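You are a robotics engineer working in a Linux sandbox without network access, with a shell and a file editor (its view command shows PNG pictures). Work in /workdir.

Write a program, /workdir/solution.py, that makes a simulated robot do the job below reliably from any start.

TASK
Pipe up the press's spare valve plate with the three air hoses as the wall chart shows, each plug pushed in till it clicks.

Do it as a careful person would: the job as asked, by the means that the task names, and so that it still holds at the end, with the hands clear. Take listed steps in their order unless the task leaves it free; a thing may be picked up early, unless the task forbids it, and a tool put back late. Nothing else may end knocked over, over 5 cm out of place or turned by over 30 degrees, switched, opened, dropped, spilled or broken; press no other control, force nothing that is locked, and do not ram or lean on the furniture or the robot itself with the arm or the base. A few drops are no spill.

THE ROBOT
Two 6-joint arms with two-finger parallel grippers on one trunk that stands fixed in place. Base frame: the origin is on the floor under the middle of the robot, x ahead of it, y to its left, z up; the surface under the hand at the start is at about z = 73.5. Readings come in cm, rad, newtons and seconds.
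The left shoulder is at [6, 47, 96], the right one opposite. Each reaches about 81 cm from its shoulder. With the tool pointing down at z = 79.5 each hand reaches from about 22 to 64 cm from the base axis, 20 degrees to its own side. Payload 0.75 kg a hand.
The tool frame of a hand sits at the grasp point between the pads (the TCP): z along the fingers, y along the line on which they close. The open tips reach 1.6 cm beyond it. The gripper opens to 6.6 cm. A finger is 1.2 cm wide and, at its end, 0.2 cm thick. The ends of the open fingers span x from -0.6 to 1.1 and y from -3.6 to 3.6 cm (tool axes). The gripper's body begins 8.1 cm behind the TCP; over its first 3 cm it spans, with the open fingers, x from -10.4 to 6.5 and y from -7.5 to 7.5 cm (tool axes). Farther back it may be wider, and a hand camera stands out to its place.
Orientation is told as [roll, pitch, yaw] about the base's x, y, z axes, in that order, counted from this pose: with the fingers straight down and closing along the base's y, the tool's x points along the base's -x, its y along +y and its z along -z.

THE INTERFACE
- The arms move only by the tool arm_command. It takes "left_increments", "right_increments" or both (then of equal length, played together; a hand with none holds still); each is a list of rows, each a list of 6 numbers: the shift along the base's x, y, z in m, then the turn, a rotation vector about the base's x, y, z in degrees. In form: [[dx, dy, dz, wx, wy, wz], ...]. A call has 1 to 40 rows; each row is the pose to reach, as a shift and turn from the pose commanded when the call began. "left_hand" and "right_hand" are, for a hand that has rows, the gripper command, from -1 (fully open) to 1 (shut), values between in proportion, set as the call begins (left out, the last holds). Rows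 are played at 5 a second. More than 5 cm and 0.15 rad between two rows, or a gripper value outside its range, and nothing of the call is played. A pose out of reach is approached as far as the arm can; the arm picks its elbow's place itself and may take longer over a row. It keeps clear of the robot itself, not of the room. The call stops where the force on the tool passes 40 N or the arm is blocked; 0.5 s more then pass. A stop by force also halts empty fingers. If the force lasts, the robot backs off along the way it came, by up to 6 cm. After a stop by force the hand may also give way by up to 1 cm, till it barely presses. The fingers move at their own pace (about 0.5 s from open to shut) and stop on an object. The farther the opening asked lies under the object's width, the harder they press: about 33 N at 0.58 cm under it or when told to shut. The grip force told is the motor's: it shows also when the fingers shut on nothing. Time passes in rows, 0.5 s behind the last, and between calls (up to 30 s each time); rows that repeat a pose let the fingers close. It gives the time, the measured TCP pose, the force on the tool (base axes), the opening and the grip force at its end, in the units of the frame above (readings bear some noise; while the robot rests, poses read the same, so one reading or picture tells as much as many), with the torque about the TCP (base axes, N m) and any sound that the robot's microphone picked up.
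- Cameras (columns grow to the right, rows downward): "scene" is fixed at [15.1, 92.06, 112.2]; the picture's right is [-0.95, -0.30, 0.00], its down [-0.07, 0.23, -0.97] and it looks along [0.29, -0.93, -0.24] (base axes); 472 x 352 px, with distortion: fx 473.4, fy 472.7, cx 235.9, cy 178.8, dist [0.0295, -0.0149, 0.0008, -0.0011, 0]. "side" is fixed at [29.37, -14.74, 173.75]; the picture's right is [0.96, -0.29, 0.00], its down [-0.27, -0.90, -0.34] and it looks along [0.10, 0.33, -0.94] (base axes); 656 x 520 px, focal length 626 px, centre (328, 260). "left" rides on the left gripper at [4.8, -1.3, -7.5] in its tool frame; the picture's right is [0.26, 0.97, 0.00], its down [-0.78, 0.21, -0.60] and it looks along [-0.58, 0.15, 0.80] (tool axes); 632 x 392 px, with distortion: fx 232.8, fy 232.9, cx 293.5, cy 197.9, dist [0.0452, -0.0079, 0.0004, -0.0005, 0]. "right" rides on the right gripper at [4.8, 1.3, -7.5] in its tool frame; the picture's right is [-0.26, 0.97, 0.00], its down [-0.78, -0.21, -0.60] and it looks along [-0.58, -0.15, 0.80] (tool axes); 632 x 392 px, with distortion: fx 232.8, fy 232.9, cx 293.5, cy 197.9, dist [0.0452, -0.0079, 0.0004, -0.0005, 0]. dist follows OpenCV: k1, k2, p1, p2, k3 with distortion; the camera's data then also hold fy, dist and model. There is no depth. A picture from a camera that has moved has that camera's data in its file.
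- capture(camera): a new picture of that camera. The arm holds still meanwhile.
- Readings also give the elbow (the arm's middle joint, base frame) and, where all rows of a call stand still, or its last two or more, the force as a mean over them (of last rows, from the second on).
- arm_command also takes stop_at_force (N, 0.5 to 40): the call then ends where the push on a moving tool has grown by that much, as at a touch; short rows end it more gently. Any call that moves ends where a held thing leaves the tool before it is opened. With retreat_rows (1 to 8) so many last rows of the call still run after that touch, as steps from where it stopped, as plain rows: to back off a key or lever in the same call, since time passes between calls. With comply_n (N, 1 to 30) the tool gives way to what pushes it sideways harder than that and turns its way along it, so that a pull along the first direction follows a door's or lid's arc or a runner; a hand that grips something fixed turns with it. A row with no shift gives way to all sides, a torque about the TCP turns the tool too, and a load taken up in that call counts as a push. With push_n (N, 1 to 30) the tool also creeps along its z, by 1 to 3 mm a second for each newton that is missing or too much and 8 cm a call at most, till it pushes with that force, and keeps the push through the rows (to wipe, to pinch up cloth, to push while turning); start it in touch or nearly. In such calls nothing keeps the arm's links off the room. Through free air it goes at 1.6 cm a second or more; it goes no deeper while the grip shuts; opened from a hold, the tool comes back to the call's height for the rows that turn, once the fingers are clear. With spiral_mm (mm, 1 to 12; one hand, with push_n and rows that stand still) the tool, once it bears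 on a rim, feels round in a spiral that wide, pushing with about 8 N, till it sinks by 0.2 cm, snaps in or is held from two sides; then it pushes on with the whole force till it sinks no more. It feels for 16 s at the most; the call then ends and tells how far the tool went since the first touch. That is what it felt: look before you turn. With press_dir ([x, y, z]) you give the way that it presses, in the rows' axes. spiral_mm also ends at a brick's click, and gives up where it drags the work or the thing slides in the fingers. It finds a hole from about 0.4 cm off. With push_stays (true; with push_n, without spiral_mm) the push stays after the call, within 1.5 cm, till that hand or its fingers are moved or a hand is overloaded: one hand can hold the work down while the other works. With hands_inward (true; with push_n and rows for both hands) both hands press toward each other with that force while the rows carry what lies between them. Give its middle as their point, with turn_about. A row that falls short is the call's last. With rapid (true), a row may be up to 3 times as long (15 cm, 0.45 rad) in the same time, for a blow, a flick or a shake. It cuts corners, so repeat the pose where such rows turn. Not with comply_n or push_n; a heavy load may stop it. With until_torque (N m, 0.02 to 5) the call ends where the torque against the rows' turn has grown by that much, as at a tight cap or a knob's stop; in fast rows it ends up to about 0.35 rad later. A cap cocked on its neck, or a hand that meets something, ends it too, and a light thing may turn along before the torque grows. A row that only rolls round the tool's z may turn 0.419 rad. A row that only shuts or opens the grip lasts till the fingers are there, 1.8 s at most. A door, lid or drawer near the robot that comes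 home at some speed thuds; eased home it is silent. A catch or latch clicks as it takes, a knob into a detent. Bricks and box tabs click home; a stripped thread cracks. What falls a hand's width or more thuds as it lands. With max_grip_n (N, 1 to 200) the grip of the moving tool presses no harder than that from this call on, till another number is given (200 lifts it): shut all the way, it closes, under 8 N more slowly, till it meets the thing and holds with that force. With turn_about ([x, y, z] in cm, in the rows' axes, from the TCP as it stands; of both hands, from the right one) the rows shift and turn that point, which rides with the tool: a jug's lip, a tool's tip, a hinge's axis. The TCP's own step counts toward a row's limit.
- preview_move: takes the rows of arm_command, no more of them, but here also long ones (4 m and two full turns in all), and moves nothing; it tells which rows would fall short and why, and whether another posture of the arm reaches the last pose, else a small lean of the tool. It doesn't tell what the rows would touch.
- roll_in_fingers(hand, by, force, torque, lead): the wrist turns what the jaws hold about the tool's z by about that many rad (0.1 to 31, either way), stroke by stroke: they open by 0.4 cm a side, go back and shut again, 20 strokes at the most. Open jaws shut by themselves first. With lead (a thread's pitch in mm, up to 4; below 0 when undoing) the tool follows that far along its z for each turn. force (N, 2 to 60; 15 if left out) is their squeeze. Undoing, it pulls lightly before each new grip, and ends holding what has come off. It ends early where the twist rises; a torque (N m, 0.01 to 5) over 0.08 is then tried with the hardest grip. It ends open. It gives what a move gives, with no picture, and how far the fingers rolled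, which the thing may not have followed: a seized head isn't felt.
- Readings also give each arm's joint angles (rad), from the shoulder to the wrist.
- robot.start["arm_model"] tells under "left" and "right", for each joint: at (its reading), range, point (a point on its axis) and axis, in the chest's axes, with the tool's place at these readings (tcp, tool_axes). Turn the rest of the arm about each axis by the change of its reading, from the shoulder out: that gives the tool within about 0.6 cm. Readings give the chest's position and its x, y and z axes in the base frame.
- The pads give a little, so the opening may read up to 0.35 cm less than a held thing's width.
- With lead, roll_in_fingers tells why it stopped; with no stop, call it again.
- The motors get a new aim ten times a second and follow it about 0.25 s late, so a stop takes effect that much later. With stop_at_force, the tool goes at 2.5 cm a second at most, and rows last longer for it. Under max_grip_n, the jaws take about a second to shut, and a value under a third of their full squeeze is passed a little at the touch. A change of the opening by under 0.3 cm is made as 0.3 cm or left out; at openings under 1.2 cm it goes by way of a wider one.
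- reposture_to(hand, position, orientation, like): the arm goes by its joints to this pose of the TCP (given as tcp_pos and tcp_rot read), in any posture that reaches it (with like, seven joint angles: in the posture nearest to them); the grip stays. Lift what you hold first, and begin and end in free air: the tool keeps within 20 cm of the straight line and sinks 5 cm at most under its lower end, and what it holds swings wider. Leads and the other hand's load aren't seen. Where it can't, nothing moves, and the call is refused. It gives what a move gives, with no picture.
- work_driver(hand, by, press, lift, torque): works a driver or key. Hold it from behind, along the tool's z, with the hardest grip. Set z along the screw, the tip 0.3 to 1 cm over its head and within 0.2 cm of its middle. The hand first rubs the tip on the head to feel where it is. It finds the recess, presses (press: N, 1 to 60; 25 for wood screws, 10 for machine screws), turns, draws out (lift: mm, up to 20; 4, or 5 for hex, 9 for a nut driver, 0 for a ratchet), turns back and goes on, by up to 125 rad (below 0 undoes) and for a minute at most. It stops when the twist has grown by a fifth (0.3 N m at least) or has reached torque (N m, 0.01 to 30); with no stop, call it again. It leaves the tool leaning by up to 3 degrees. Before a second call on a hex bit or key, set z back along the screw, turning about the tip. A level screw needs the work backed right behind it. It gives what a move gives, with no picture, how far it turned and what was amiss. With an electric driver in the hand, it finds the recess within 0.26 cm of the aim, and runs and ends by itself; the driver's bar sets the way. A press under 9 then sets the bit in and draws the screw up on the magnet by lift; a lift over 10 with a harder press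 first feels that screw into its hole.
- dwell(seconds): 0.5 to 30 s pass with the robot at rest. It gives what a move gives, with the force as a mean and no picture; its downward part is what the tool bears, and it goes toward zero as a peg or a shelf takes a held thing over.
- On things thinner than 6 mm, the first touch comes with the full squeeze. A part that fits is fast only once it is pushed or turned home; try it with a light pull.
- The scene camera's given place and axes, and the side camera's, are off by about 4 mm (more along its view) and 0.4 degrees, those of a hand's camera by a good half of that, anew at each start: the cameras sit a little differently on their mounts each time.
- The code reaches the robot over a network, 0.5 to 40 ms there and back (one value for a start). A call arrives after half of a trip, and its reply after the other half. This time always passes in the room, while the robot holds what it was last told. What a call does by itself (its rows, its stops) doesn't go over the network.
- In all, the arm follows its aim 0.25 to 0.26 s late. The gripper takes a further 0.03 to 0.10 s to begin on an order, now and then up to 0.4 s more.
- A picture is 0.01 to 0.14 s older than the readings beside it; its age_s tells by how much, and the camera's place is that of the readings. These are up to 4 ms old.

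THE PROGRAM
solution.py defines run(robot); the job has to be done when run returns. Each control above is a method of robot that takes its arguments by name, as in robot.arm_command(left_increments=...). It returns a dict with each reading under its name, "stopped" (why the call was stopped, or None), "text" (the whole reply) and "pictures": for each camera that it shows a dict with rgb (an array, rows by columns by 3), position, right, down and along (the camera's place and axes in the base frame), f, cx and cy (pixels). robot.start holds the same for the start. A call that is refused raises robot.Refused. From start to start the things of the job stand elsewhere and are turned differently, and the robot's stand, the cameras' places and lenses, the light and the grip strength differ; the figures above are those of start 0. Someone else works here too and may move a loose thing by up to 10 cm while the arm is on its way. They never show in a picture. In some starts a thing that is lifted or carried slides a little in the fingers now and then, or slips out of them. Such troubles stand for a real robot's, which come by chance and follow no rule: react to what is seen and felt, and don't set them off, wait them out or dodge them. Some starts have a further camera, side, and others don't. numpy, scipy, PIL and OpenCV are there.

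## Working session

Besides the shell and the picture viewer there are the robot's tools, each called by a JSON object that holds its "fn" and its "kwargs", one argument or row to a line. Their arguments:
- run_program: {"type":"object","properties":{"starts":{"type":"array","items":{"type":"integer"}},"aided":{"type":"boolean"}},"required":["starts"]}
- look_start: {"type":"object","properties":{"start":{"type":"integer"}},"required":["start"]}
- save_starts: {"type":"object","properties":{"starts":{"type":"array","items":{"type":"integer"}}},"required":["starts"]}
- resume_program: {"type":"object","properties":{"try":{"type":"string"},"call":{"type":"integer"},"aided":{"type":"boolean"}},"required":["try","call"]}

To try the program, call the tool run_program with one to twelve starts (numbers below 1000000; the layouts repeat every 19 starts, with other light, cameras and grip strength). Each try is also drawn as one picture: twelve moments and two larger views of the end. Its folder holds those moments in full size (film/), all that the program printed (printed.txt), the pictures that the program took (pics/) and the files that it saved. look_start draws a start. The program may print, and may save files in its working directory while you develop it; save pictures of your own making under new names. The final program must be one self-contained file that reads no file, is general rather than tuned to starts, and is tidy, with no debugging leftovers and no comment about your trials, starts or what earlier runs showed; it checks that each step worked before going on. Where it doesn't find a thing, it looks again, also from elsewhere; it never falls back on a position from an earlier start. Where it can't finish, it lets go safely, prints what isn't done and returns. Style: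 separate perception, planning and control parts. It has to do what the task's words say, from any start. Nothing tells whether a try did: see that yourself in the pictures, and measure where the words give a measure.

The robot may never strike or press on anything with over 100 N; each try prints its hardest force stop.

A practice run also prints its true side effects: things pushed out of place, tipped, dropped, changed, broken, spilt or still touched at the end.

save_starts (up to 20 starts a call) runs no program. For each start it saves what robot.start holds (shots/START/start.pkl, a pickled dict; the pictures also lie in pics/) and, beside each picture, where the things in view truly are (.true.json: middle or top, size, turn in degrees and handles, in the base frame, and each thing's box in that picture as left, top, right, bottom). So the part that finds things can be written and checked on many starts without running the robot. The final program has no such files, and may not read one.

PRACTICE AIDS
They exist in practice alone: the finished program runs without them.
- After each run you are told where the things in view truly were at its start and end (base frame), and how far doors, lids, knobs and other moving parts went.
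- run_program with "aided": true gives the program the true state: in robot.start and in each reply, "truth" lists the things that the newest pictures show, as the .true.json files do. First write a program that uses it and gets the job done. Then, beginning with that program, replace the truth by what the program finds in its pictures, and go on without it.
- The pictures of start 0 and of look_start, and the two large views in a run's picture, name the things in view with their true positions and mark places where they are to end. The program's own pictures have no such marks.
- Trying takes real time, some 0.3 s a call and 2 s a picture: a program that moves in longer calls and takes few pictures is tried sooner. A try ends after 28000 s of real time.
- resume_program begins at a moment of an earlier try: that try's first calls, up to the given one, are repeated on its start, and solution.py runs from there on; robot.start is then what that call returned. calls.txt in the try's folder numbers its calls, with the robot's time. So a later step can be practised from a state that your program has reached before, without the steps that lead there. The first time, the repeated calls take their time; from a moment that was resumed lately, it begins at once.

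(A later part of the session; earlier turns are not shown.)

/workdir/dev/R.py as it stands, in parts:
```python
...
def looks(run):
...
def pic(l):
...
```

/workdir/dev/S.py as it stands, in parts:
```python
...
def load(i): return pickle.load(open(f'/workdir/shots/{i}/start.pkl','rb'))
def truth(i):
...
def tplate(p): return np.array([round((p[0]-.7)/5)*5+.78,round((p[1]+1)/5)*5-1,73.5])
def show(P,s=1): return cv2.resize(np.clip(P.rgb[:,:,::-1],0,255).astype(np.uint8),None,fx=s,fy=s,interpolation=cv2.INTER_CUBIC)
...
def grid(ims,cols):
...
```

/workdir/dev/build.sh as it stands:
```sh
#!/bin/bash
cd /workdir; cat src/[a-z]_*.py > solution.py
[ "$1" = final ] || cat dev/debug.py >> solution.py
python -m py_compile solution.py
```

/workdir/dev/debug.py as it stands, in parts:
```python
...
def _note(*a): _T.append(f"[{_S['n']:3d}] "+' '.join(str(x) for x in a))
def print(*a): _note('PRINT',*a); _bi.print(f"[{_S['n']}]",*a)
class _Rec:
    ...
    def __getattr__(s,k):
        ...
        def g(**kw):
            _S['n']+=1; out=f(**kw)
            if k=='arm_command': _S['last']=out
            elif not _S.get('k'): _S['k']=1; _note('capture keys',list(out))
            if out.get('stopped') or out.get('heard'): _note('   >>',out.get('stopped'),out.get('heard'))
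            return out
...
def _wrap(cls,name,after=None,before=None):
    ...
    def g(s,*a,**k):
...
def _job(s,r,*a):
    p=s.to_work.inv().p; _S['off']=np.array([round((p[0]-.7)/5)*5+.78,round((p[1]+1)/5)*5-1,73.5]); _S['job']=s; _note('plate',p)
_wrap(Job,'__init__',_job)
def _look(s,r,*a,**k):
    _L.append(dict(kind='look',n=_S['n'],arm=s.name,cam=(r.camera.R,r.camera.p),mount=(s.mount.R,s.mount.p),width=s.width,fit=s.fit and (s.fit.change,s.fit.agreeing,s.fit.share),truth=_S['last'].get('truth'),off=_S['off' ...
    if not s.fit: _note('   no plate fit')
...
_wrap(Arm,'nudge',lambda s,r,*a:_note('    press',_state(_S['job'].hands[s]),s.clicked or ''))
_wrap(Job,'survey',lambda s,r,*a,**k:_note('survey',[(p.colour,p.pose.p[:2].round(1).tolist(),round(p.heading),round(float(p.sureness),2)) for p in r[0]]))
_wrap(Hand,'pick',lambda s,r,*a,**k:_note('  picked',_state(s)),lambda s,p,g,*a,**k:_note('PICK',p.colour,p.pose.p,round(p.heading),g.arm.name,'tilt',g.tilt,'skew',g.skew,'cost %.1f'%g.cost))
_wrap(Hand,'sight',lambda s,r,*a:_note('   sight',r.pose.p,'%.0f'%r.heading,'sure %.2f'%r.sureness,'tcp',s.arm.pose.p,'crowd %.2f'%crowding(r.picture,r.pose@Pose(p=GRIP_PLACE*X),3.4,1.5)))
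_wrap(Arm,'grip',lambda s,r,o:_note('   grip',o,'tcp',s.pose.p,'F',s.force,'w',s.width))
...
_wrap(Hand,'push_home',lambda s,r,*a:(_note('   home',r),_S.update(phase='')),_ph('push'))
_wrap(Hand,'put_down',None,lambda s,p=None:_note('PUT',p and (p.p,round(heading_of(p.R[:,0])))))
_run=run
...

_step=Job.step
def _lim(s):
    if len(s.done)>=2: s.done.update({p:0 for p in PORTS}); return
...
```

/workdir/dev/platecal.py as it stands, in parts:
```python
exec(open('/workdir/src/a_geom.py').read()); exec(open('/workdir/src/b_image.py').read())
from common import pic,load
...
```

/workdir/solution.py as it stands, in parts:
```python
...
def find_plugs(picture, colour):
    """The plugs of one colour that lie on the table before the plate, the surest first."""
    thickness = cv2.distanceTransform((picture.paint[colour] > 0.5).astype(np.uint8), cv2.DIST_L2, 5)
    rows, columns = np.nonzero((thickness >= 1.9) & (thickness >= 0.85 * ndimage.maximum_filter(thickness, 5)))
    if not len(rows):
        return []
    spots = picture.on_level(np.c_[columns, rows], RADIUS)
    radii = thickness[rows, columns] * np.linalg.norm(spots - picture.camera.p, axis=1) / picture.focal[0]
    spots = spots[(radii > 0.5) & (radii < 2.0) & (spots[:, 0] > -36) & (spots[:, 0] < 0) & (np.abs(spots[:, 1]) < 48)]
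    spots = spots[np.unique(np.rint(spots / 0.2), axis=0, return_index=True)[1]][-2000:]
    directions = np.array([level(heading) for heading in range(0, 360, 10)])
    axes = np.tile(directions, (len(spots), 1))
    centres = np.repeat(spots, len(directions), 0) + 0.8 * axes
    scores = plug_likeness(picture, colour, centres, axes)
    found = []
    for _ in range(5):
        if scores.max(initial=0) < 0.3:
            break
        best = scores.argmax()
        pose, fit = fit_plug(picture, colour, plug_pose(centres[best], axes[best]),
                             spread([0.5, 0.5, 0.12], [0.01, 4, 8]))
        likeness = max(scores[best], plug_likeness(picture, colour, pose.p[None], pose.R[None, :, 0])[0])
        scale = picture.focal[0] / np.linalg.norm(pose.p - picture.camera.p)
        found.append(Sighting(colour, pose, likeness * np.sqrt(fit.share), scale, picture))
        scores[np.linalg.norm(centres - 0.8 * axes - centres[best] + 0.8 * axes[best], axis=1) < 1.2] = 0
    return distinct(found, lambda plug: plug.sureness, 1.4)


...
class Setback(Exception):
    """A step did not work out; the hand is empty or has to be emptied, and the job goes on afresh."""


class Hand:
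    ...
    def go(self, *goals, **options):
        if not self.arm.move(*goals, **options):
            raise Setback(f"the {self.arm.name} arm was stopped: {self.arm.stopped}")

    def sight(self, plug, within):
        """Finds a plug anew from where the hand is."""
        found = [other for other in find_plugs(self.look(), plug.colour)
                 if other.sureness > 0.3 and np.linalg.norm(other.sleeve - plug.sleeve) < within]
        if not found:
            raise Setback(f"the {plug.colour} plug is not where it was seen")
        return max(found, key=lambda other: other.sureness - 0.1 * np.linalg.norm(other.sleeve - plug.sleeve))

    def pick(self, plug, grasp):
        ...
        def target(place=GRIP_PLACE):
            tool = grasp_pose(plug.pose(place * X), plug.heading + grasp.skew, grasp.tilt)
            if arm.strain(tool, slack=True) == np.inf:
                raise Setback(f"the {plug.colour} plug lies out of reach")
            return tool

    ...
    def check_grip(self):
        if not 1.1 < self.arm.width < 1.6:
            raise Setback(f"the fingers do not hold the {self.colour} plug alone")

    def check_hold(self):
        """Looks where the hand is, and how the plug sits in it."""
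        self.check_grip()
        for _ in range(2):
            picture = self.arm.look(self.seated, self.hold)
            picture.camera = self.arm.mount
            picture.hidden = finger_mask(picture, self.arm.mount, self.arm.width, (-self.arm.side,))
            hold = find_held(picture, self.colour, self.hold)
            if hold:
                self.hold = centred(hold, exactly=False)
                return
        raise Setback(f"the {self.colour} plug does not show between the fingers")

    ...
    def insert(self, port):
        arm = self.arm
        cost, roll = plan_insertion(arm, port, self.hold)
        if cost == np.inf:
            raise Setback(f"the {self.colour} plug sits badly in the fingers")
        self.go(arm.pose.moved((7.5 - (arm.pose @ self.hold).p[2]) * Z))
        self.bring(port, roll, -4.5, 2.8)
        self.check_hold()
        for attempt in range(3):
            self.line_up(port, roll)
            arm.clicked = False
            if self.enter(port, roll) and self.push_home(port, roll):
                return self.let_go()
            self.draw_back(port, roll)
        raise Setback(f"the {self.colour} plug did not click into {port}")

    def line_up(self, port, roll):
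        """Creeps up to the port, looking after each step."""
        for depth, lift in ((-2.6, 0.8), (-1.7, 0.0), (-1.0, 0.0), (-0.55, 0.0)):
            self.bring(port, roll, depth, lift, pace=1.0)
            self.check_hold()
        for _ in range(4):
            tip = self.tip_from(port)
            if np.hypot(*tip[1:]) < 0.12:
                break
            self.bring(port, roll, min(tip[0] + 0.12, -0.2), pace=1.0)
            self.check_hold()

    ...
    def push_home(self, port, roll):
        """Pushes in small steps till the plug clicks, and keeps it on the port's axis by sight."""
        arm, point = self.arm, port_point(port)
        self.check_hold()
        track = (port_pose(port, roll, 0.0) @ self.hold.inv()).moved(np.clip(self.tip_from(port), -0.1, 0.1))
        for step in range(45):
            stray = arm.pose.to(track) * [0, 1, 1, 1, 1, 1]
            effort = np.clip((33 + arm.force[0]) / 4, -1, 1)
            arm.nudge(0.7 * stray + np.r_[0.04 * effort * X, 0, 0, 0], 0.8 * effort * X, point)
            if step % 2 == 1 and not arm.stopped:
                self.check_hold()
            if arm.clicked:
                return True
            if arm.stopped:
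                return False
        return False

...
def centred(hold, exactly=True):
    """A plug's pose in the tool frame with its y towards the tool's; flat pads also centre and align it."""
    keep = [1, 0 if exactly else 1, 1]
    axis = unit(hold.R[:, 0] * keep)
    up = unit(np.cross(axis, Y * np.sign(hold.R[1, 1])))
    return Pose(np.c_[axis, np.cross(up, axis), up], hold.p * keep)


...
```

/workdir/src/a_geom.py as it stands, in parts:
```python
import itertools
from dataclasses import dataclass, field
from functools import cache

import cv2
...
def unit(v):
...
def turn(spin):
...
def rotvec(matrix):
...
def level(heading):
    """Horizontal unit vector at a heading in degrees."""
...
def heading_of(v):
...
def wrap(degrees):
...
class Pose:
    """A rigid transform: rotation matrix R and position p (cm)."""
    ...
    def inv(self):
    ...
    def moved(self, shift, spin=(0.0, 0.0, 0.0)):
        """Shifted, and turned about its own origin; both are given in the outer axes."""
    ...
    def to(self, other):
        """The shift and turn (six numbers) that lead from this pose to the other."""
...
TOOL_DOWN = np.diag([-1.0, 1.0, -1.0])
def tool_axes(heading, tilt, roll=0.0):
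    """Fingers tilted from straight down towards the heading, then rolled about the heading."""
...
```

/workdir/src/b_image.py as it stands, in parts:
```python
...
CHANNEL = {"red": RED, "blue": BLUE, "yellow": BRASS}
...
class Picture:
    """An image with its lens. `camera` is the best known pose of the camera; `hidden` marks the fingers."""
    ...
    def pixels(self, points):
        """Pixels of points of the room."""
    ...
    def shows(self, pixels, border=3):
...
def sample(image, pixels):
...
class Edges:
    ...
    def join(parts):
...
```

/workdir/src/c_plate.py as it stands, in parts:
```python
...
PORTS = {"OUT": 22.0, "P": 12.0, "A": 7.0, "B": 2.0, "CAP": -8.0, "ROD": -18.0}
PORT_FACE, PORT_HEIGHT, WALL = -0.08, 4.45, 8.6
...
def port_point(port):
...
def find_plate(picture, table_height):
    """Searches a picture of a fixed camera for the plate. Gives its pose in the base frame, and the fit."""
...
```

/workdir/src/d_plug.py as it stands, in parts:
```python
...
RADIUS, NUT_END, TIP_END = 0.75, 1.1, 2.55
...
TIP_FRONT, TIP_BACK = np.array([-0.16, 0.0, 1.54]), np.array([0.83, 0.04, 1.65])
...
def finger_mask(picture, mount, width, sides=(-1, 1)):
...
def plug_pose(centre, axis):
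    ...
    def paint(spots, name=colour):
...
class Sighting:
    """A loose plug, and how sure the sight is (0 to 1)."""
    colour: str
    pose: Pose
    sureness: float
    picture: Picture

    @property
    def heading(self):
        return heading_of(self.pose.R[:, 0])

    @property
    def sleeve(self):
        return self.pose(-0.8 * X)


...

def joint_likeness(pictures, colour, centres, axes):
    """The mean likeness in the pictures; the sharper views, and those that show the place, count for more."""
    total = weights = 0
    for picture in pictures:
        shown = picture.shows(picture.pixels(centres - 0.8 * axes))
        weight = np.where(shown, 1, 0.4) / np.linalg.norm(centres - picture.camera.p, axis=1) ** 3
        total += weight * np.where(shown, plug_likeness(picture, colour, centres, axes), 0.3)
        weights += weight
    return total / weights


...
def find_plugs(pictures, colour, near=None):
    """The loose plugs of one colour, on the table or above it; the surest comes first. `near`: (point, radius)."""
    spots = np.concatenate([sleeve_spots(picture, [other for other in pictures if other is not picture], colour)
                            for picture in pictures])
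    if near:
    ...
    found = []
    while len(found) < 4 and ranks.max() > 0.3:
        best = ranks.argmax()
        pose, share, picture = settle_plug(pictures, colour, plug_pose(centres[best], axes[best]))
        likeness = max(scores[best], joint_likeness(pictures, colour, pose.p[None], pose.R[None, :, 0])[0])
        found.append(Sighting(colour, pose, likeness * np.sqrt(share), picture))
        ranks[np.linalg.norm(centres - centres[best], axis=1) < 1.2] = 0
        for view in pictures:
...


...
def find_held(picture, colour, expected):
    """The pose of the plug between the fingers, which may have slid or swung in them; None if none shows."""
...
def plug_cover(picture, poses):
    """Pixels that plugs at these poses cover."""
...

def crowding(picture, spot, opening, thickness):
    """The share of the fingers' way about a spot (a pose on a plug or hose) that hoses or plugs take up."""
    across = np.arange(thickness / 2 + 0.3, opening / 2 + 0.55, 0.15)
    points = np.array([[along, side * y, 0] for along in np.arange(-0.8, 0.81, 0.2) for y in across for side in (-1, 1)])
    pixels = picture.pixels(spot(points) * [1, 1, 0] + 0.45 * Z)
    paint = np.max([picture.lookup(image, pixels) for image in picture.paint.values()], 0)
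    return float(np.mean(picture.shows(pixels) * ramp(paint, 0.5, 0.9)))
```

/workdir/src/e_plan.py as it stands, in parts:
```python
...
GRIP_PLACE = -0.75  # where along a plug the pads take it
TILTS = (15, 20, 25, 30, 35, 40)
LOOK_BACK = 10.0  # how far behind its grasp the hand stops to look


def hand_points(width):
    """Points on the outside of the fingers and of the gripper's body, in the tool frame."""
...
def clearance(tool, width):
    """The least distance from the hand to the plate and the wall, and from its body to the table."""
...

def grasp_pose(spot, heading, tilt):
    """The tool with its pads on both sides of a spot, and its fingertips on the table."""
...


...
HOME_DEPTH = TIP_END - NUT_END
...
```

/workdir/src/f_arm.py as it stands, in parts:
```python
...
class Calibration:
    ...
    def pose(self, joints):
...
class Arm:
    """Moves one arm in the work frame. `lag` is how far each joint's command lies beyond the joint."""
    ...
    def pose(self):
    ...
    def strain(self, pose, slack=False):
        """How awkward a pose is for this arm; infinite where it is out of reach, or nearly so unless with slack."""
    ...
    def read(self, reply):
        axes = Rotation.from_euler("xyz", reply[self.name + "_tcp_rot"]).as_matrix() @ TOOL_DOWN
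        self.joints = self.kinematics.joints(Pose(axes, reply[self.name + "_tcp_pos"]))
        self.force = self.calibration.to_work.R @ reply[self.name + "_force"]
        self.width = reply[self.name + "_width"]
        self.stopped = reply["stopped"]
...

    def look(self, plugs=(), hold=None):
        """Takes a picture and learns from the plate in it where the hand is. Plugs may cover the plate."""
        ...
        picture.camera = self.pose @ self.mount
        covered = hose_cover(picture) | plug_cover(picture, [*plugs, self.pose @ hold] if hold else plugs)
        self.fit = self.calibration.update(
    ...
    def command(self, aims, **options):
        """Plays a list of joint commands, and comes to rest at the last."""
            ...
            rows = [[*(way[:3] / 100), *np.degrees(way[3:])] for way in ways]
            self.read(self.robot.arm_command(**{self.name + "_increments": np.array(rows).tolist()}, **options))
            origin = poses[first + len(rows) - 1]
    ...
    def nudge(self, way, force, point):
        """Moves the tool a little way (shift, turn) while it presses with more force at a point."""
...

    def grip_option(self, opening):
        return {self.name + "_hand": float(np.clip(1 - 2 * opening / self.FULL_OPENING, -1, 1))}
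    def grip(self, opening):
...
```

```bash
cd /workdir/dev; cat > u11.py <<'E'
from R import *
DS=pickle.load(open('/tmp/ds.pkl','rb')); ims=[]
def mk(d):
    P=Picture(d['data']); P.camera=d['cam']; P.hidden=d['hid']; return P
PP=[mk(d) for d in DS if d['i'] in(0,6) ][:8]+[pic(l) for l in looks('010_start3')[:2]]
for P in PP:
    ys=np.arange(40,-40,-0.2); zs=np.arange(50,0,-0.2); Zg,Yg=np.meshgrid(zs,ys,indexing='ij')
    uv=P.pixels(np.stack([np.full_like(Yg,WALL),Yg,Zg],-1)).astype(np.float32); ims.append(cv2.remap(show(P),uv[...,0],uv[...,1],cv2.INTER_LINEAR))
cv2.imwrite('/workdir/v/a.png',grid(ims,4))
E
python u11.py
```

```text
(no output)
```

View /workdir/v/a.png

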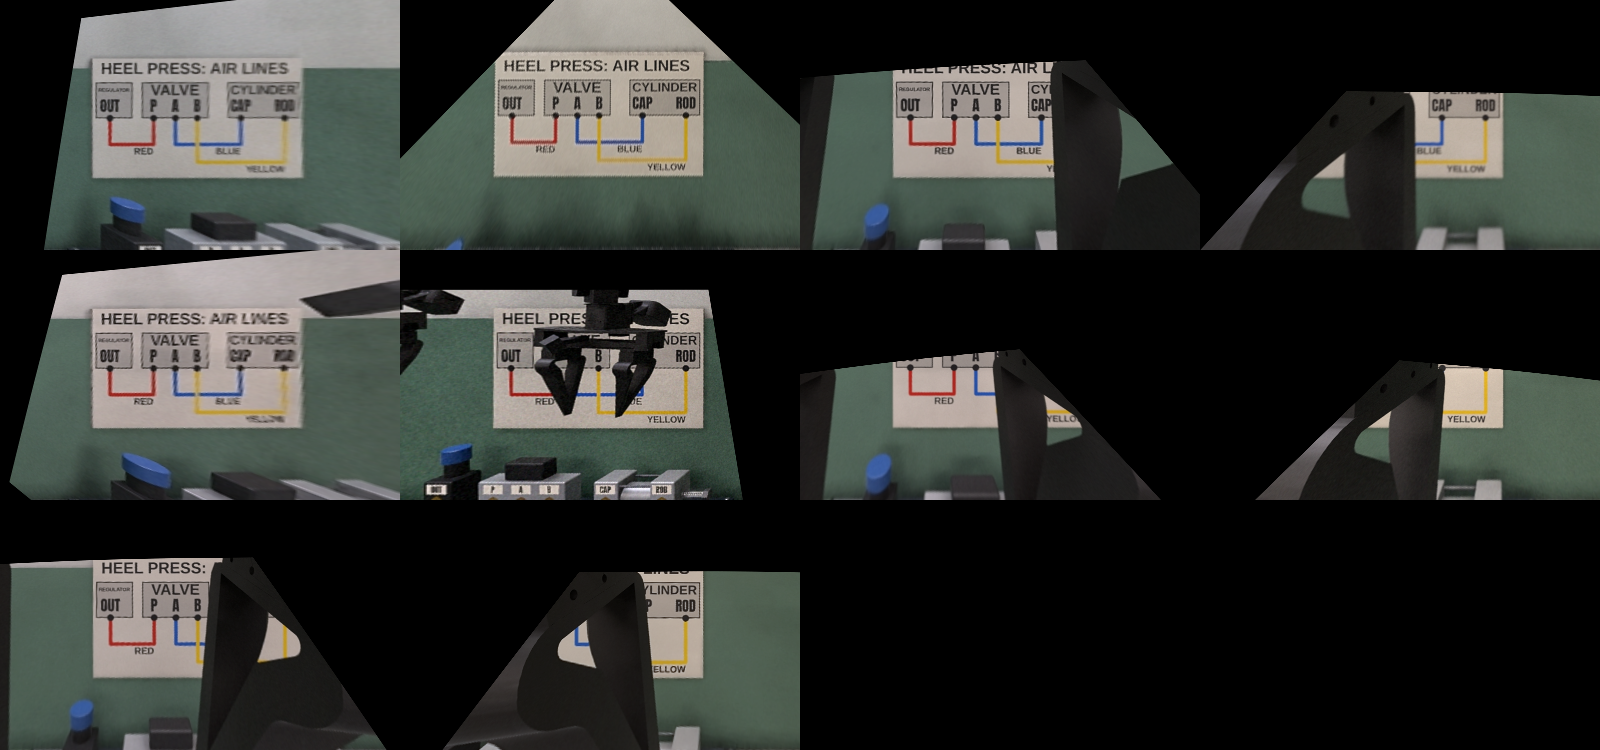

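```bash
cd /workdir; cat >> src/c_plate.py <<'E'
def read_chart(pictures):
    """The two ports of each colour, from the order of the six lines that hang from the chart's ports."""
    heights, across = np.meshgrid(np.arange(14, 36, 0.3), np.arange(26, -26, -0.15), indexing="ij")
    wall = np.stack([np.full_like(across, WALL), across, heights], -1)
    views = [(picture, picture.pixels(wall)) for picture in pictures]
    drawn = {colour: np.max([picture.shows(pixels) * sample(picture.paint[colour], pixels)
                             for picture, pixels in views], 0) > 0.4 for colour in CHANNEL}
    orders = Counter()
    for row in range(len(wall)):
        lines = [(run.start, run.stop - run.start, colour) for colour in CHANNEL for run, in
                 ndimage.find_objects(ndimage.label(ndimage.binary_dilation(drawn[colour][row], iterations=3))[0])]
        order = tuple(colour for _, width, colour in sorted(lines) if width < 22)
        if len(order) == len(lines) and all(order.count(colour) == 2 for colour in CHANNEL):
            orders[order] += 1
    for order, rows in orders.most_common(1):
        if rows >= 4:
            return {colour: [port for port, other in zip(PORTS, order) if other == colour] for colour in order}
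    return None


E
python - <<'E'
s=open('/workdir/src/a_geom.py').read()
s=s.replace("import itertools\nfrom dataclasses import dataclass, field\n","import itertools\nfrom collections import Counter\nfrom dataclasses import dataclass\n")
s=s.replace("@ TOOL_DOWN\n\nclass Kinematics","@ TOOL_DOWN\n\n\nclass Kinematics")
open('/workdir/src/a_geom.py','w').write(s)
s=open('/workdir/src/d_plug.py').read()
s=s.replace('''    points = np.array([[along, side * y, 0] for along in np.arange(-0.8, 0.81, 0.2) for y in across for side in (-1, 1)])
    pixels = picture.pixels(spot(points) * [1, 1, 0] + 0.45 * Z)
''','''    pixels = picture.pixels(spot(list(itertools.product(np.arange(-0.8, 0.81, 0.2), [*across, *-across], [-0.3]))))
''')
s=s.replace('''        found.append(Sighting(colour, pose, likeness * np.sqrt(share), picture))
''','''        if pose.p[2] > 0.2:
            found.append(Sighting(colour, pose, likeness * np.sqrt(share), picture))
''').replace("    while len(found) < 4 and ranks.max() > 0.3:\n        best = ranks.argmax()\n","    for _ in range(5):\n        best = ranks.argmax()\n        if ranks[best] < 0.3:\n            break\n")
open('/workdir/src/d_plug.py','w').write(s)

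s=open('/workdir/src/e_plan.py').read()
a=s.index("def grasp_pose(")
s=s[:a]+'''def grasp_pose(plug, tilt, skew=0.0, place=GRIP_PLACE):
    """The tool with its pads on both sides of a plug, and its fingertips level with the plug's underside."""
    axes = tool_axes(0, tilt)
    tips = np.array([TIP_FRONT, TIP_BACK])
    above = -(tips @ axes[2]).min() - RADIUS
    ahead = 0.2 / np.cos(np.radians(tilt)) - np.tan(np.radians(tilt)) * above
    tool = plug @ Pose(turn(np.radians(skew) * Z), place * X) @ Pose(axes, [ahead, 0, above])
    return tool.moved(max(0.0, -tool(tips)[:, 2].min()) * Z)


def backed(tool, distance):
    return tool.moved(-distance * tool.R[:, 2])


def port_pose(port, roll, depth, lift=0.0):
    """A plug in line with a port, with its tip that deep in it."""
    return Pose(turn(np.radians(roll) * X), port_point(port) + (depth - TIP_END) * X + lift * Z)


def nominal_hold(tilt):
    """A plug's pose in the tool frame after a faultless grasp."""
    plug = Pose(p=RADIUS * Z)
    return grasp_pose(plug, tilt).inv() @ plug


def sits_well(hold):
    """Whether the pads cover enough of the sleeve for a firm push."""
    front, back = hold.inv()([TIP_FRONT, TIP_BACK])
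    return -1.9 < (front[0] + back[0]) / 2 < 0.5 and min(front[2], back[2]) < -0.2


def insertion_cost(arm, port, hold, roll):
    start, end = (port_pose(port, roll, *place) @ hold.inv() for place in ((-3.0, 2.5), (HOME_DEPTH, 0.0)))
    if clearance(end, 1.5) < 0.25:
        return np.inf
    return 0.5 * arm.strain(start) + 1.5 * arm.strain(end) + (roll / 15) ** 2


def plan_insertion(arm, port, hold):
    """The cost of bringing a plug that is held so into a port, and the best roll about its axis."""
    return min((insertion_cost(arm, port, hold, roll), roll) for roll in range(-30, 31, 5))


def pick_cost(arm, plug, tilt, skew):
    tool = grasp_pose(plug, tilt, skew)
    if min(clearance(tool, 3.3), clearance(backed(tool, 5), 3.3)) < 0.6:
        return np.inf
    return 0.6 * arm.strain(tool) + 0.3 * arm.strain(backed(tool, LOOK_BACK)) + 0.1 * arm.strain(tool.moved(6 * Z))


@dataclass(order=True)
class Grasp:
    """A way to take a plug: the tool's tilt against it, and by how much their headings differ."""
    cost: float
    arm: object = field(default=None, compare=False)
    tilt: float = 0.0
    skew: float = 0.0


def direct_grasp(arms, plug, port):
    """The best grasp with which one arm can both take the plug and push it into the port."""
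    options = [Grasp(np.inf)]
    for arm, tilt in itertools.product(arms, TILTS):
        insertion = arm.insertion_cost(port, tilt) + ((tilt - 22) / 14) ** 2
        for skew in (0, -12, 12) if insertion < np.inf else ():
            options.append(Grasp(insertion + pick_cost(arm, plug, tilt, skew) + abs(skew) / 8, arm, tilt, skew))
    return min(options)


def plain_grasps(arms, plug):
    """All grasps with which a plug can be lifted."""
    grasps = [Grasp(pick_cost(arm, plug, tilt, skew) + abs(skew) / 30 + abs(tilt - 15) / 60, arm, tilt, skew)
              for arm in arms for tilt in (0, 15, 30, 45) for skew in (0, 180)]
    return [grasp for grasp in grasps if grasp.cost < np.inf]


def intrusion(point, ports):
    """How deep a point lies under the loop that a hose makes between two ports, with room for the fingers."""
    left, right = (PORTS[port] for port in ports)
    return max(0.0, min(left + 3.5 - point[1], point[1] - right + 3.5, point[0] + 21 - 0.2 * (left - right)))


@dataclass
class Move:
    """A plug that goes into its port or, where a place is given, is laid down there first."""
    plug: Sighting
    port: str
    grasp: Grasp
    place: Pose = None


class Planner:
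    """Chooses the next move, so that no hose is twisted and no loose plug ends up under a finished loop."""

    def __init__(self, arms, chart, seated, plugs, pictures):
        self.arms, self.chart, self.seated, self.plugs, self.pictures = arms, chart, seated, plugs, pictures
        self.loops = [ports for ports in chart.values() if all(port in seated for port in ports)]

    def partner(self, plug):
        return next((other for other in self.plugs if other.colour == plug.colour and other is not plug), None)

    def port_for(self, plug):
        """The left plug of a hose goes into the left port."""
        ports, other = [port for port in self.chart[plug.colour] if port not in self.seated], self.partner(plug)
        if other is None:
            return min(ports, key=lambda port: abs(PORTS[port] - plug.pose.p[1]))
        left = np.cross(Z, plug.pose.R[:, 0] + other.pose.R[:, 0] + 0.5 * X)
        return ports[int((plug.pose.p - other.pose.p) @ left < 0)]

    def blockers(self, colour):
        return [plug for plug in self.plugs if plug.colour != colour and plug.shifts < 2
                and intrusion(plug.sleeve, self.chart[colour]) > 1.0]

    def trouble(self, plug):
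        crowd = crowding(plug.picture, plug.pose @ Pose(p=GRIP_PLACE * X), 3.0, 2 * RADIUS + 0.3)
        return 30 * crowd + 5 * (1 - plug.sureness) + 8 * plug.failures

    def insertion(self, plug):
        """The cost and the move for putting a plug in; it is best where it draws its partner after it."""
        port, ports = self.port_for(plug), self.chart[plug.colour]
        grasp = direct_grasp(self.arms, plug.pose, port)
        cost = 0.5 * min(grasp.cost, 12) + self.trouble(plug)
        if self.partner(plug):
            side = -1 if port == ports[0] else 1
            cost += 0.6 * max(0, side * (PORTS[port] - plug.pose.p[1]))
            cost += sum(intrusion([-9, PORTS[port] + 13 * side], loop) for loop in self.loops)
        return cost, Move(plug, port, grasp)

    def shift(self, plug, keep_clear):
        """A move that lays a plug down clear of those loops, where it can go straight into its port from."""
        port, partner, grasps = self.port_for(plug), self.partner(plug), plain_grasps(self.arms, plug.pose)
        anchor = partner.pose.p if partner else port_point(next(p for p in self.chart[plug.colour] if p != port))
        options = []
        for x, y, heading in itertools.product((-21.5, -19.5, -15, -10), np.arange(-28, 29, 2), (-30, 0, 30)):
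            place = plug_pose([x, y, RADIUS], level(heading))
            cost = np.linalg.norm(place.p - plug.pose.p) / 5 + abs(wrap(heading - plug.heading)) / 60
            cost += max(0, abs(np.linalg.norm(place.p - anchor) - 14) - 5) / (3 if partner else 0.5)
            cost += 3 * sum(intrusion(place(-0.8 * X), loop) for loop in keep_clear)
            if partner and (y > anchor[1]) != (port == self.chart[plug.colour][0]):
                cost += 6
            options.append((cost, place))
        best, move = np.inf, None
        for cost, place in sorted(options, key=lambda option: option[0]):
            if cost > best or not grasps:
                break
            cost += 10 * min(max(crowding(picture, place @ Pose(p=along * X), 5.0, -0.6, plug.colour)
                                 for along in (-1.5, 0.5)) for picture in self.pictures)
            cost += direct_grasp(self.arms, place, port).cost if cost < best else 0
            for grasp in grasps:
                total = cost + grasp.cost
                total += pick_cost(grasp.arm, place, grasp.tilt, grasp.skew) if total < best else 0
                if total < best:
                    best, move = total, Move(plug, port, grasp, place)
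        return move

    def moves(self):
        """The moves that could come next, the best first."""
        def rank(colour):
            begun = any(port in self.seated for port in self.chart[colour])
            stuck = min(plug.failures for plug in self.plugs if plug.colour == colour) // 3
            return stuck, not begun, bool(self.blockers(colour)), -PORTS[self.chart[colour][0]]

        for colour in sorted({plug.colour for plug in self.plugs}, key=rank):
            for plug in sorted(self.blockers(colour), key=self.trouble):
                if plug.failures < 2:
                    yield self.shift(plug, [*self.loops, self.chart[colour]])
            options = [self.insertion(plug) for plug in self.plugs if plug.colour == colour]
            for _, move in sorted(options, key=lambda option: option[0]):
                if move.grasp.cost > 8 and move.plug.shifts < 3:
                    yield self.shift(move.plug, self.loops)
                if move.grasp.cost < np.inf:
                    yield move

    def corner(self, start, end):
        """Where a carried plug turns: it goes forward first, out from under other hoses, but round the loops."""
        corners = [np.array([max(start[0], -9), start[1], CARRY_HEIGHT]), np.array([min(start[0], -9), end[1], CARRY_HEIGHT])]
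        return min(corners, key=lambda corner: sum(intrusion(corner, loop) for loop in self.loops) > 0)


'''
s=s.replace("LOOK_BACK = 10.0  # how far behind its grasp the hand stops to look\n","LOOK_BACK = 10.0  # how far behind its grasp the hand stops to look\nCARRY_HEIGHT = 8.0\nHOME_DEPTH = TIP_END - NUT_END\n")
open('/workdir/src/e_plan.py','w').write(s)
s=open('/workdir/src/a_geom.py').read().replace("import dataclass\n","import dataclass, field\n"); open('/workdir/src/a_geom.py','w').write(s)
s=open('/workdir/src/d_plug.py').read()
s=s.replace("def crowding(picture, spot, opening, thickness):","def crowding(picture, spot, opening, thickness, but=None):").replace("for image in picture.paint.values()], 0)","for colour, image in picture.paint.items() if colour != but], 0)")
s=s.replace('''    """A loose plug, and how sure the sight is (0 to 1)."""''','''    """A loose plug: how sure the sight is (0 to 1), and how often it was tried in vain or shifted."""''').replace("    picture: Picture\n","    picture: Picture\n    failures: int = 0\n    shifts: int = 0\n")
open('/workdir/src/d_plug.py','w').write(s)
E
cat > src/g_job.py <<'E'
# ======================================================================================
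# Control: taking, carrying and pushing home a plug
# ======================================================================================

class Setback(Exception):
    """A step did not work out; the hand is empty or has to be emptied, and the job goes on afresh."""


class Hand:
    """The skills of one arm. `seated` lists the ports that have their plugs; `hold` is a plug's pose in the tool."""

    def __init__(self, arm, seated):
        self.arm, self.seated = arm, seated
        self.colour = self.hold = None

    def seated_plugs(self):
        return [port_pose(port, 0, HOME_DEPTH) for port in self.seated]

    def look(self):
        picture = self.arm.look(self.seated_plugs())
        picture.hidden |= plug_cover(picture, self.seated_plugs())
        return picture

    def go(self, *goals, **options):
        if not self.arm.move(*goals, **options):
            raise Setback(f"the {self.arm.name} arm was stopped: {self.arm.stopped}")

    def sight(self, plug, within):
        """Finds a plug anew from where the hand is."""
        found = [other for other in find_plugs([self.look()], plug.colour, (plug.sleeve, within + 0.6))
                 if other.sureness > 0.3 and np.linalg.norm(other.sleeve - plug.sleeve) < within]
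        if not found:
            raise Setback(f"the {plug.colour} plug is not where it was seen")
        return max(found, key=lambda other: other.sureness - 0.1 * np.linalg.norm(other.sleeve - plug.sleeve))

    def pick(self, move):
        """Comes down on a plug in stages, looking after each, and lifts it a little."""
        arm, plug, grasp = self.arm, move.plug, move.grasp

        def target(place=GRIP_PLACE):
            tool = grasp_pose(plug.pose, grasp.tilt, grasp.skew, place)
            if arm.strain(tool, slack=True) == np.inf or clearance(tool, 3.3) < 0.2:
                raise Setback(f"the {plug.colour} plug lies out of reach")
            return tool

        self.go(backed(target(), LOOK_BACK), **arm.grip_option(3.4))
        plug = self.sight(plug, 5.0)
        if move.place is None:
            grasp = min(direct_grasp([arm], plug.pose, move.port), Grasp(99, arm, grasp.tilt, grasp.skew))
        self.go(backed(target(), 5.0))
        plug = self.sight(plug, 2.0)
        _, opening, place = min(
            (crowding(plug.picture, plug.pose @ Pose(p=place * X), opening, 2 * RADIUS)
             + 0.03 * (3.4 - opening) + 0.05 * abs(place - GRIP_PLACE), opening, place)
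            for opening in (3.4, 2.8, 2.3) for place in GRIP_PLACE + np.array([-0.5, -0.25, 0, 0.25, 0.5]))
        self.go(backed(target(place), 2.2), pace=1.5, **arm.grip_option(opening))
        plug = self.sight(plug, 1.2)
        tool = target(place)
        self.go(tool.moved(-0.1 * Z), pace=1.0, contact=True)
        if arm.pose.p[2] > tool.p[2] + 0.12:
            self.go(tool.moved(-0.1 * Z), pace=1.0, contact=True)
        self.colour, self.hold = plug.colour, centred(arm.pose.inv() @ plug.pose)
        arm.grip(0.0)
        self.check_grip()
        self.go(arm.pose.moved(2.5 * Z), pace=1.2)
        self.check_hold()

    def check_grip(self):
        if not 1.1 < self.arm.width < 1.6:
            raise Setback(f"the fingers do not hold the {self.colour} plug alone")

    def check_hold(self):
        """Looks where the hand is, and how the plug sits in it."""
        arm = self.arm
        self.check_grip()
        for _ in range(2):
            picture = arm.look([*self.seated_plugs(), arm.pose @ self.hold])
            picture.camera = arm.mount
            picture.hidden = finger_mask(picture, arm.mount, arm.width, (-arm.side,))
            hold = find_held(picture, self.colour, self.hold)
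            if hold:
                self.hold = centred(hold, exactly=False)
                return
        raise Setback(f"the {self.colour} plug does not show between the fingers")

    def tip_from(self, port):
        return (self.arm.pose @ self.hold)(TIP_END * X) - port_point(port)

    def bring(self, port, roll, depth, lift=0.0, **options):
        self.go(port_pose(port, roll, depth, lift) @ self.hold.inv(), **options)

    def best_roll(self, port):
        cost, roll = plan_insertion(self.arm, port, self.hold)
        if cost == np.inf or not sits_well(self.hold):
            raise Setback(f"the {self.colour} plug sits badly in the fingers")
        return roll

    def carry(self, port, corner):
        """Lifts the plug over the other hoses and takes it by way of the corner to before its port."""
        arm = self.arm
        start, end = arm.pose @ self.hold, port_pose(port, self.best_roll(port), -4.5, 3.0)
        lifted = start.moved(max(0.0, CARRY_HEIGHT - start.p[2]) * Z)
        ways = [lifted.moved(share * (corner - lifted.p), start.to(end)[3:] * 0.6) for share in (1, 0.6, 0.3)]
        ways = [way for way in ways if arm.strain(way @ self.hold.inv()) < 4][:1]
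        self.go(*(pose @ self.hold.inv() for pose in (lifted, *ways, end)))
        self.check_hold()

    def insert(self, port):
        for _ in range(3):
            roll = self.best_roll(port)
            self.line_up(port, roll)
            if self.enter(port, roll) and self.push_home(port, roll):
                return self.let_go()
            self.draw_back(port, roll)
        raise Setback(f"the {self.colour} plug did not click into {port}")

    def line_up(self, port, roll):
        """Creeps up to the port, looking after each step."""
        for depth, lift in ((-2.6, 0.8), (-1.7, 0.0), (-1.0, 0.0), (-0.55, 0.0)):
            self.bring(port, roll, depth, lift, pace=1.0)
            self.check_hold()
        for _ in range(4):
            tip = self.tip_from(port)
            if np.hypot(*tip[1:]) < 0.1:
                break
            self.bring(port, roll, min(tip[0] + 0.12, -0.2), pace=1.0)
            self.check_hold()

    def enter(self, port, roll):
        """Puts the tip into the bore; false if it stays on the rim."""
        arm = self.arm
        arm.clicked = False
        if not sits_well(self.hold) or clearance(port_pose(port, roll, HOME_DEPTH) @ self.hold.inv(), 1.5) < 0.1:
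            return False
        for depth in (0.05, 0.5):
            self.bring(port, roll, depth, pace=0.3, contact=True)
        for _ in range(3):
            if self.tip_from(port)[0] < 0.3:
                arm.nudge(np.zeros(6), 2.5 * X, port_point(port))
        self.check_hold()
        return self.tip_from(port)[0] > 0.2

    def push_home(self, port, roll):
        """Pushes in small steps till the plug clicks, and keeps it on the port's axis by sight."""
        arm = self.arm
        track = (port_pose(port, roll, 0.0) @ self.hold.inv()).moved(np.clip(self.tip_from(port), -0.1, 0.1))

        def push():
            effort = np.clip((35 - np.linalg.norm(arm.force)) / 4, -1, 1)
            stray = arm.pose.to(track) * [0, 1, 1, 1, 1, 1]
            return arm.nudge(0.7 * stray + np.r_[0.04 * effort * X, 0, 0, 0], 0.8 * effort * X, port_point(port))

        for _ in range(20):
            if not (push() and push()):
                break
            self.check_hold()
            if arm.clicked:
                push(), push()
                break
        self.check_hold()
        return self.tip_from(port)[0] > HOME_DEPTH - 0.3 and (arm.clicked or self.holds_fast(port))

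    def holds_fast(self, port):
        """Tries a plug with a light pull."""
        self.arm.relax()
        self.arm.nudge(np.zeros(6), -14 * X, port_point(port))
        self.check_hold()
        return self.tip_from(port)[0] > HOME_DEPTH - 0.3

    def draw_back(self, port, roll):
        self.arm.relax()
        self.go(self.arm.pose.moved(-1.6 * X), pace=0.4)
        self.bring(port, roll, -3.5, 1.2, pace=1.0)
        self.check_hold()

    def let_go(self):
        self.arm.relax()
        self.arm.grip(2.8)
        self.colour = self.hold = None
        self.retreat()

    def retreat(self):
        arm = self.arm
        arm.move(backed(arm.pose, 3.5), backed(arm.pose, 6.0).moved(4 * Z), pace=1.5)

    def put_down(self, place=None):
        """Lays what the fingers hold on the table, at the given pose of the plug or about where it is."""
        arm = self.arm
        plug = arm.pose @ self.hold
        if arm.width > 0.3:
            if place is None:
                if plug.p[0] > -5 and plug.p[2] > 3:
                    arm.relax()
                    arm.move(arm.pose.moved(-3.0 * X), pace=0.6)
                place = plug_pose([min(plug.p[0], -10.0), plug.p[1], RADIUS], plug.R[:, 0] * [1, 1, 0])
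            tool = place @ self.hold.inv()
            tool = tool.moved(max(0.1, 0.1 - tool(hand_points(1.5))[:, 2].min()) * Z)
            height = max(arm.pose.p[2], tool.p[2] + (6.0 if np.linalg.norm((place.p - plug.p)[:2]) > 2 else 0.0))
            arm.move(*(pose.moved((height - pose.p[2]) * Z) for pose in (arm.pose, tool)))
            arm.move(tool.moved(1.0 * Z), pace=1.5)
            arm.move(tool, pace=1.0, contact=True)
        self.let_go()

    def hover(self, place, heading, tilt):
        """Goes with open fingers to a pose high over the table, or as near to it as is easy for the arm."""
        arm = self.arm
        shifts = np.array(list(itertools.product((0, 4, 8), arm.side * np.arange(-6, 31, 2), (0, -4, -8))))
        poses = [Pose(tool_axes(arm.side * heading, tilt), place + shift) for shift in shifts]
        costs = np.array([arm.strain(pose) for pose in poses]) + 0.2 * np.linalg.norm(shifts * [2, 1, 1], axis=1)
        if costs.min() < np.inf:
            arm.move(poses[costs.argmin()], pace=4.0, **arm.grip_option(arm.FULL_OPENING))

    def park(self):
        shoulder = self.arm.calibration.to_work(self.arm.kinematics.shoulder)
        self.hover([-22, shoulder[1] - self.arm.side * 12, 32], 0, 0)


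def centred(hold, exactly=True):
    """A plug's pose in the tool frame with its y towards the tool's; flat pads also centre and align it."""
    keep = [1, 0 if exactly else 1, 1]
    axis = unit(hold.R[:, 0] * keep)
    up = unit(np.cross(axis, Y * np.sign(hold.R[1, 1])))
    return Pose(np.c_[axis, np.cross(up, axis), up], hold.p * keep)


# ======================================================================================
# The job
# ======================================================================================

TABLE_HEIGHT = 73.5
# Views over the table: the left and the right hand's place, how far they turn inward, and their tilt.
VIEWS = [([-29, 13, 36], [-29, -15, 36], -15, 10), ([-24, 24, 30], [-24, -8, 30], -15, -5),
         ([-24, 4, 28], [-24, -27, 28], 0, 0)]


def fixed_pictures(robot):
    """Pictures of the fixed cameras: those of the start, then new ones with the hands out of the way."""
    names = [name for name in ("scene", "side") if name in robot.start["pictures"]]
    yield [Picture(robot.start["pictures"][name]) for name in names]
    for _ in range(2):
        robot.arm_command(**{name + "_increments": [[0, side * 0.03 * k, 0.005 * k, 0, 0, 0] for k in range(1, 5)]
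                             for name, side in (("left", 1), ("right", -1))})
        yield [Picture(robot.capture(camera=name)["pictures"][name]) for name in names]


def find_work_frame(robot):
    """The transform from the base frame to the work frame, and the pictures in which the plate was found."""
    for pictures in fixed_pictures(robot):
        for height in TABLE_HEIGHT + np.array([0, -4, 4, -8, 8]):
            found = [(*find_plate(picture, height), picture) for picture in pictures]
            found = [(plate, fit, picture) for plate, fit, picture in found if fit.agreeing > 80 and fit.share > 0.4]
            for plate, _, picture in found:
                picture.camera = plate.inv() @ picture.reported
            if found:
                plate = max(found, key=lambda result: result[1].agreeing)[0]
                return Pose(turn(Z * rotvec(plate.R)[2]), plate.p).inv(), [picture for _, _, picture in found]
    return None, []


class Job:
    def __init__(self, robot, to_work, fixed):
        self.robot, self.fixed = robot, fixed
        self.chart, self.seated = None, []
        self.failures, self.shifts = [], []
        self.hands = {arm: Hand(arm, self.seated) for arm in (Arm(robot, name, to_work) for name in ("left", "right"))}

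    def missing(self, colour):
        return [port for port in self.chart[colour] if port not in self.seated]

    def view(self, left, right, heading, tilt):
        """Brings both hands over the table, the one with the freer way first, and takes their pictures."""
        hands, places = list(self.hands.values()), (left, right)
        for k in sorted((0, 1), key=lambda k: -abs(places[k][1] - hands[1 - k].arm.pose.p[1])):
            hands[k].hover(places[k], heading, tilt)
        return [hand.look() for hand in hands]

    def survey(self):
        """Looks from one view after another till the chart is read and all loose plugs show."""
        pictures, plugs = [], []
        for view in VIEWS:
            pictures += self.view(*view)
            self.chart = self.chart or read_chart(pictures + self.fixed)
            if self.chart:
                plugs = [plug for colour in self.chart for plug in self.loose_plugs(pictures, colour)]
                if sum(plug.sureness > 0.5 for plug in plugs) == len(PORTS) - len(self.seated):
                    break
        return plugs, pictures

    def loose_plugs(self, pictures, colour):
        plugs = [plug for plug in find_plugs(pictures, colour) if plug.sureness > 0.3] if self.missing(colour) else []
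        for plug in plugs:
            plug.failures, plug.shifts = (sum(other == colour and np.linalg.norm(point - plug.sleeve) < within
                                              for other, point in record)
                                          for record, within in ((self.failures, 2.0), (self.shifts, 6.0)))
        return sorted(plugs, key=lambda plug: 0.15 * plug.failures - plug.sureness)[:len(self.missing(colour))]

    def step(self):
        plugs, pictures = self.survey()
        if not self.chart:
            raise Setback("the wall chart can't be read")
        planner = Planner(list(self.hands), self.chart, self.seated, plugs, pictures)
        move = next(filter(None, planner.moves()), None)
        if move is None:
            raise Setback("no loose plug shows that can be reached")
        hand = self.hands[move.grasp.arm]
        next(other for other in self.hands.values() if other is not hand).park()
        try:
            hand.pick(move)
        except Setback:
            self.failures.append((move.plug.colour, move.plug.sleeve))
            if not hand.hold:
                hand.retreat()
            raise
        if move.place:
            self.shifts.append((move.plug.colour, move.place(-0.8 * X)))
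            hand.put_down(move.place)
        else:
            hand.carry(move.port, planner.corner(move.plug.pose.p, port_point(move.port)))
            hand.insert(move.port)
            self.seated.append(move.port)

    def run(self):
        for _ in range(26):
            if len(self.seated) == len(PORTS):
                break
            try:
                self.step()
            except Setback as setback:
                print(setback)
                for hand in self.hands.values():
                    if hand.hold:
                        hand.put_down()
        for hand in self.hands.values():
            hand.park()
        undone = [port for port in PORTS if port not in self.seated]
        print(f"Not done: no plug is home in {', '.join(undone)}." if undone else "All six plugs are home.")


def run(robot):
    to_work, fixed = find_work_frame(robot)
    if to_work is None:
        print("Not done: the valve plate was not found, and no hose is plugged in.")
    else:
        Job(robot, to_work, fixed).run()
E
python - <<'E'
s=open('/workdir/src/f_arm.py').read()
s=s.replace("def look(self, plugs=(), hold=None):","def look(self, plugs):").replace("plug_cover(picture, [*plugs, self.pose @ hold] if hold else plugs)","plug_cover(picture, plugs)")
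s=s.replace("    def grip_option(","    def relax(self):\n        return self.command([self.joints])\n\n    def grip_option(")
open('/workdir/src/f_arm.py','w').write(s)
s=open('/workdir/dev/debug.py').read()
s=s[:s.index("\n_step=Job.step")]
s=s.replace("p=s.to_work.inv().p;","p=a[1].inv().p;")
s=s.replace("hold=len(a)>1 and a[1] is not None and (a[1].R,a[1].p),colour=_S['job'].hands[s].colour,seated=[(p.R,p.p) for p in (a[0] if a else [])]","hold=(h:=_S['job'].hands[s]).hold and (h.hold.R,h.hold.p),colour=h.colour,seated=[(p.R,p.p) for p in h.seated_plugs()]")
s=s.replace("[(p.colour,p.pose.p[:2].round(1).tolist(),round(p.heading),round(float(p.sureness),2)) for p in r[0]]","len(r[1]),' '.join('%s(%.1f %.1f %.1f|%d %d|%.2f)'%(p.colour[0],*p.pose.p,p.heading,np.degrees(np.arcsin(p.pose.R[2,0])),p.sureness) for p in r[0])")
s=s.replace("lambda s,p,g,*a,**k:_note('PICK',p.colour,p.pose.p,round(p.heading),g.arm.name,'tilt',g.tilt,'skew',g.skew,'cost %.1f'%g.cost))","lambda s,m:_note('PICK',m.plug.colour,m.plug.pose.p,round(m.plug.heading),m.grasp.arm.name,'tilt',m.grasp.tilt,'skew',m.grasp.skew,'cost %.1f'%m.grasp.cost,'->',m.port,m.place and (m.place.p,round(heading_of(m.place.R[:,0])))))")
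s=s.replace("'%.0f'%r.heading,'sure","'%.0f %.0f'%(r.heading,np.degrees(np.arcsin(r.pose.R[2,0]))),'sure")
s=s.replace("            elif not _S.get('k'): _S['k']=1; _note('capture keys',list(out))\n","")
s=s.replace("_wrap(Hand,'put_down',None,lambda s,p=None:_note('PUT',p and (p.p,round(heading_of(p.R[:,0])))))","_wrap(Hand,'put_down',None,lambda s,p=None:_note('PUT'))")
open('/workdir/dev/debug.py','w').write(s)
E
dev/build.sh; cat > dev/u12.py <<'E'
from S import *
import sys
class Rb: pass
for i in range(19):
    s=load(i); r=Rb(); r.start=s; t=time.time()
    if i%2: s['pictures'].pop('side')
    W,fixed=find_work_frame(r); arms=[Arm(r,n,W) for n in('left','right')]; off=tplate(W.inv().p)
    ch=read_chart(fixed); good={'red':['OUT','P'],'blue':['A','CAP'],'yellow':['B','ROD']}
    plugs=[Sighting(t['name'].split()[0],plug_pose(np.array(t['centre'])-off,level(t['yaw']+90)),1.,fixed[-1]) for t in truth(i)]
    out=f'{i} {len(fixed)} chart {ch==good if ch else None} n {len(plugs)}: '; seated=[]
    for k in range(10):
        if not plugs: break
        m=next(filter(None,Planner(arms,good,seated,plugs,fixed).moves()),None)
        if m is None: out+='NONE'; break
        out+=f"{m.plug.colour[0]}({m.plug.pose.p[0]:.0f},{m.plug.pose.p[1]:.0f}){m.grasp.arm.name[0].upper()}>"+(f"({m.place.p[0]:.0f},{m.place.p[1]:.0f}) " if m.place else f"{m.port} ")
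        if m.place: m.plug.pose=m.place; m.plug.shifts+=1
        else:
            seated.append(m.port); plugs=[p for p in plugs if p is not m.plug]
            for p in plugs:
                if p.colour==m.plug.colour: sd=-1 if m.port==good[p.colour][0] else 1; p.pose=plug_pose([-9,PORTS[m.port]+13*sd,.75],level(20*sd))
    print(out,'%.0fs'%(time.time()-t))
E
cd dev; python u12.py
```

```text
0 2 chart True n 6: r(-6,7)L>OUT r(-9,9)L>P b(-19,3)L>CAP b(-9,5)L>A y(-11,-18)R>(-15,-16) y(-15,-16)L>B y(-9,-11)L>ROD  5s
1 1 chart None n 6: r(-7,18)L>OUT r(-9,9)L>P y(-11,-15)R>ROD y(-9,-5)L>B b(-18,12)L>CAP b(-9,5)L>A  2s
2 2 chart None n 6: y(-17,-15)L>B y(-9,-11)L>ROD b(-15,17)L>(-20,16) r(-8,19)L>OUT r(-9,9)L>P b(-20,16)L>CAP b(-9,5)L>A  5s
3 1 chart None n 6: r(-8,5)L>OUT r(-9,9)L>P b(-19,-1)L>CAP b(-9,5)L>A y(-20,-10)L>B y(-9,-11)L>ROD  2s
4 2 chart True n 6: b(-14,17)L>(-20,14) r(-13,3)L>OUT r(-9,9)L>P b(-20,14)L>CAP b(-9,5)L>A y(-9,-16)L>B y(-9,-11)R>ROD  6s
5 1 chart True n 6: b(-14,22)L>(-15,26) b(-7,13)L>(-10,8) r(-13,5)L>OUT r(-9,9)L>P b(-10,8)L>CAP b(-9,5)L>A y(-17,-12)R>(-20,-10) y(-20,-10)L>B y(-9,-11)R>ROD  4s
6 2 chart None n 6: y(-12,-19)R>(-15,-16) y(-15,-16)L>B y(-9,-11)R>ROD b(-15,22)L>(-15,26) r(-10,17)L>OUT r(-9,9)L>P b(-18,11)L>CAP b(-9,5)L>A  5s
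7 1 chart None n 6: b(-13,12)L>(-15,8) r(-16,4)L>OUT r(-9,9)L>P b(-15,8)L>A b(-9,-6)L>CAP y(-11,-11)L>B y(-9,-11)R>ROD  2s
8 2 chart True n 6: b(-11,13)L>(-15,8) r(-9,5)L>OUT r(-9,9)L>P y(-7,-0)L>B y(-9,-11)L>ROD b(-15,8)L>CAP b(-9,5)L>A  5s
9 1 chart None n 6: r(-8,5)L>OUT r(-9,9)L>P b(-19,10)L>CAP b(-9,5)L>A y(-7,-15)L>B y(-9,-11)L>ROD  2s
10 2 chart True n 6: b(-15,14)L>(-20,14) r(-13,5)L>OUT r(-9,9)L>P b(-20,14)L>CAP b(-9,5)L>A y(-13,-16)L>B y(-9,-11)L>ROD  5s
11 1 chart None n 6: b(-15,11)L>(-15,8) r(-7,8)L>OUT r(-9,9)L>P y(-14,-12)R>ROD y(-9,-5)L>B b(-15,8)L>CAP b(-9,5)L>A  3s
12 2 chart True n 6: b(-11,23)L>(-10,26) r(-9,7)L>OUT r(-9,9)L>P y(-15,-8)L>B y(-9,-11)L>ROD b(-17,14)L>(-20,16) b(-20,16)L>CAP b(-9,5)L>A  6s
13 1 chart None n 6: b(-14,24)L>(-15,26) r(-10,9)L>OUT r(-9,9)L>P y(-19,-20)R>ROD y(-9,-5)L>B b(-18,14)L>CAP b(-9,5)L>A  3s
14 2 chart True n 6: b(-7,19)L>(-10,26) r(-8,-6)L>OUT r(-9,9)L>P y(-7,-10)R>B y(-9,-11)R>ROD b(-8,8)L>CAP b(-9,5)L>A  5s
15 1 chart None n 6: b(-14,24)L>(-15,26) b(-16,13)L>(-20,12) r(-18,7)L>OUT r(-9,9)L>P b(-20,12)L>CAP b(-9,5)L>A y(-19,-11)L>B y(-9,-11)R>ROD  4s
16 2 chart True n 6: b(-17,14)L>(-20,14) r(-8,10)L>OUT r(-9,9)L>P b(-20,14)L>CAP b(-9,5)L>A y(-11,-16)L>B y(-9,-11)R>ROD  6s
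17 1 chart None n 6: r(-9,4)L>OUT r(-9,9)L>P y(-9,-4)L>B y(-9,-11)L>ROD b(-19,3)L>CAP b(-9,5)L>A  2s
18 2 chart True n 6: b(-16,15)L>(-20,16) r(-8,5)L>OUT r(-9,9)L>P b(-16,6)L>CAP b(-9,5)L>A y(-10,-11)L>B y(-9,-11)R>ROD  4s
```

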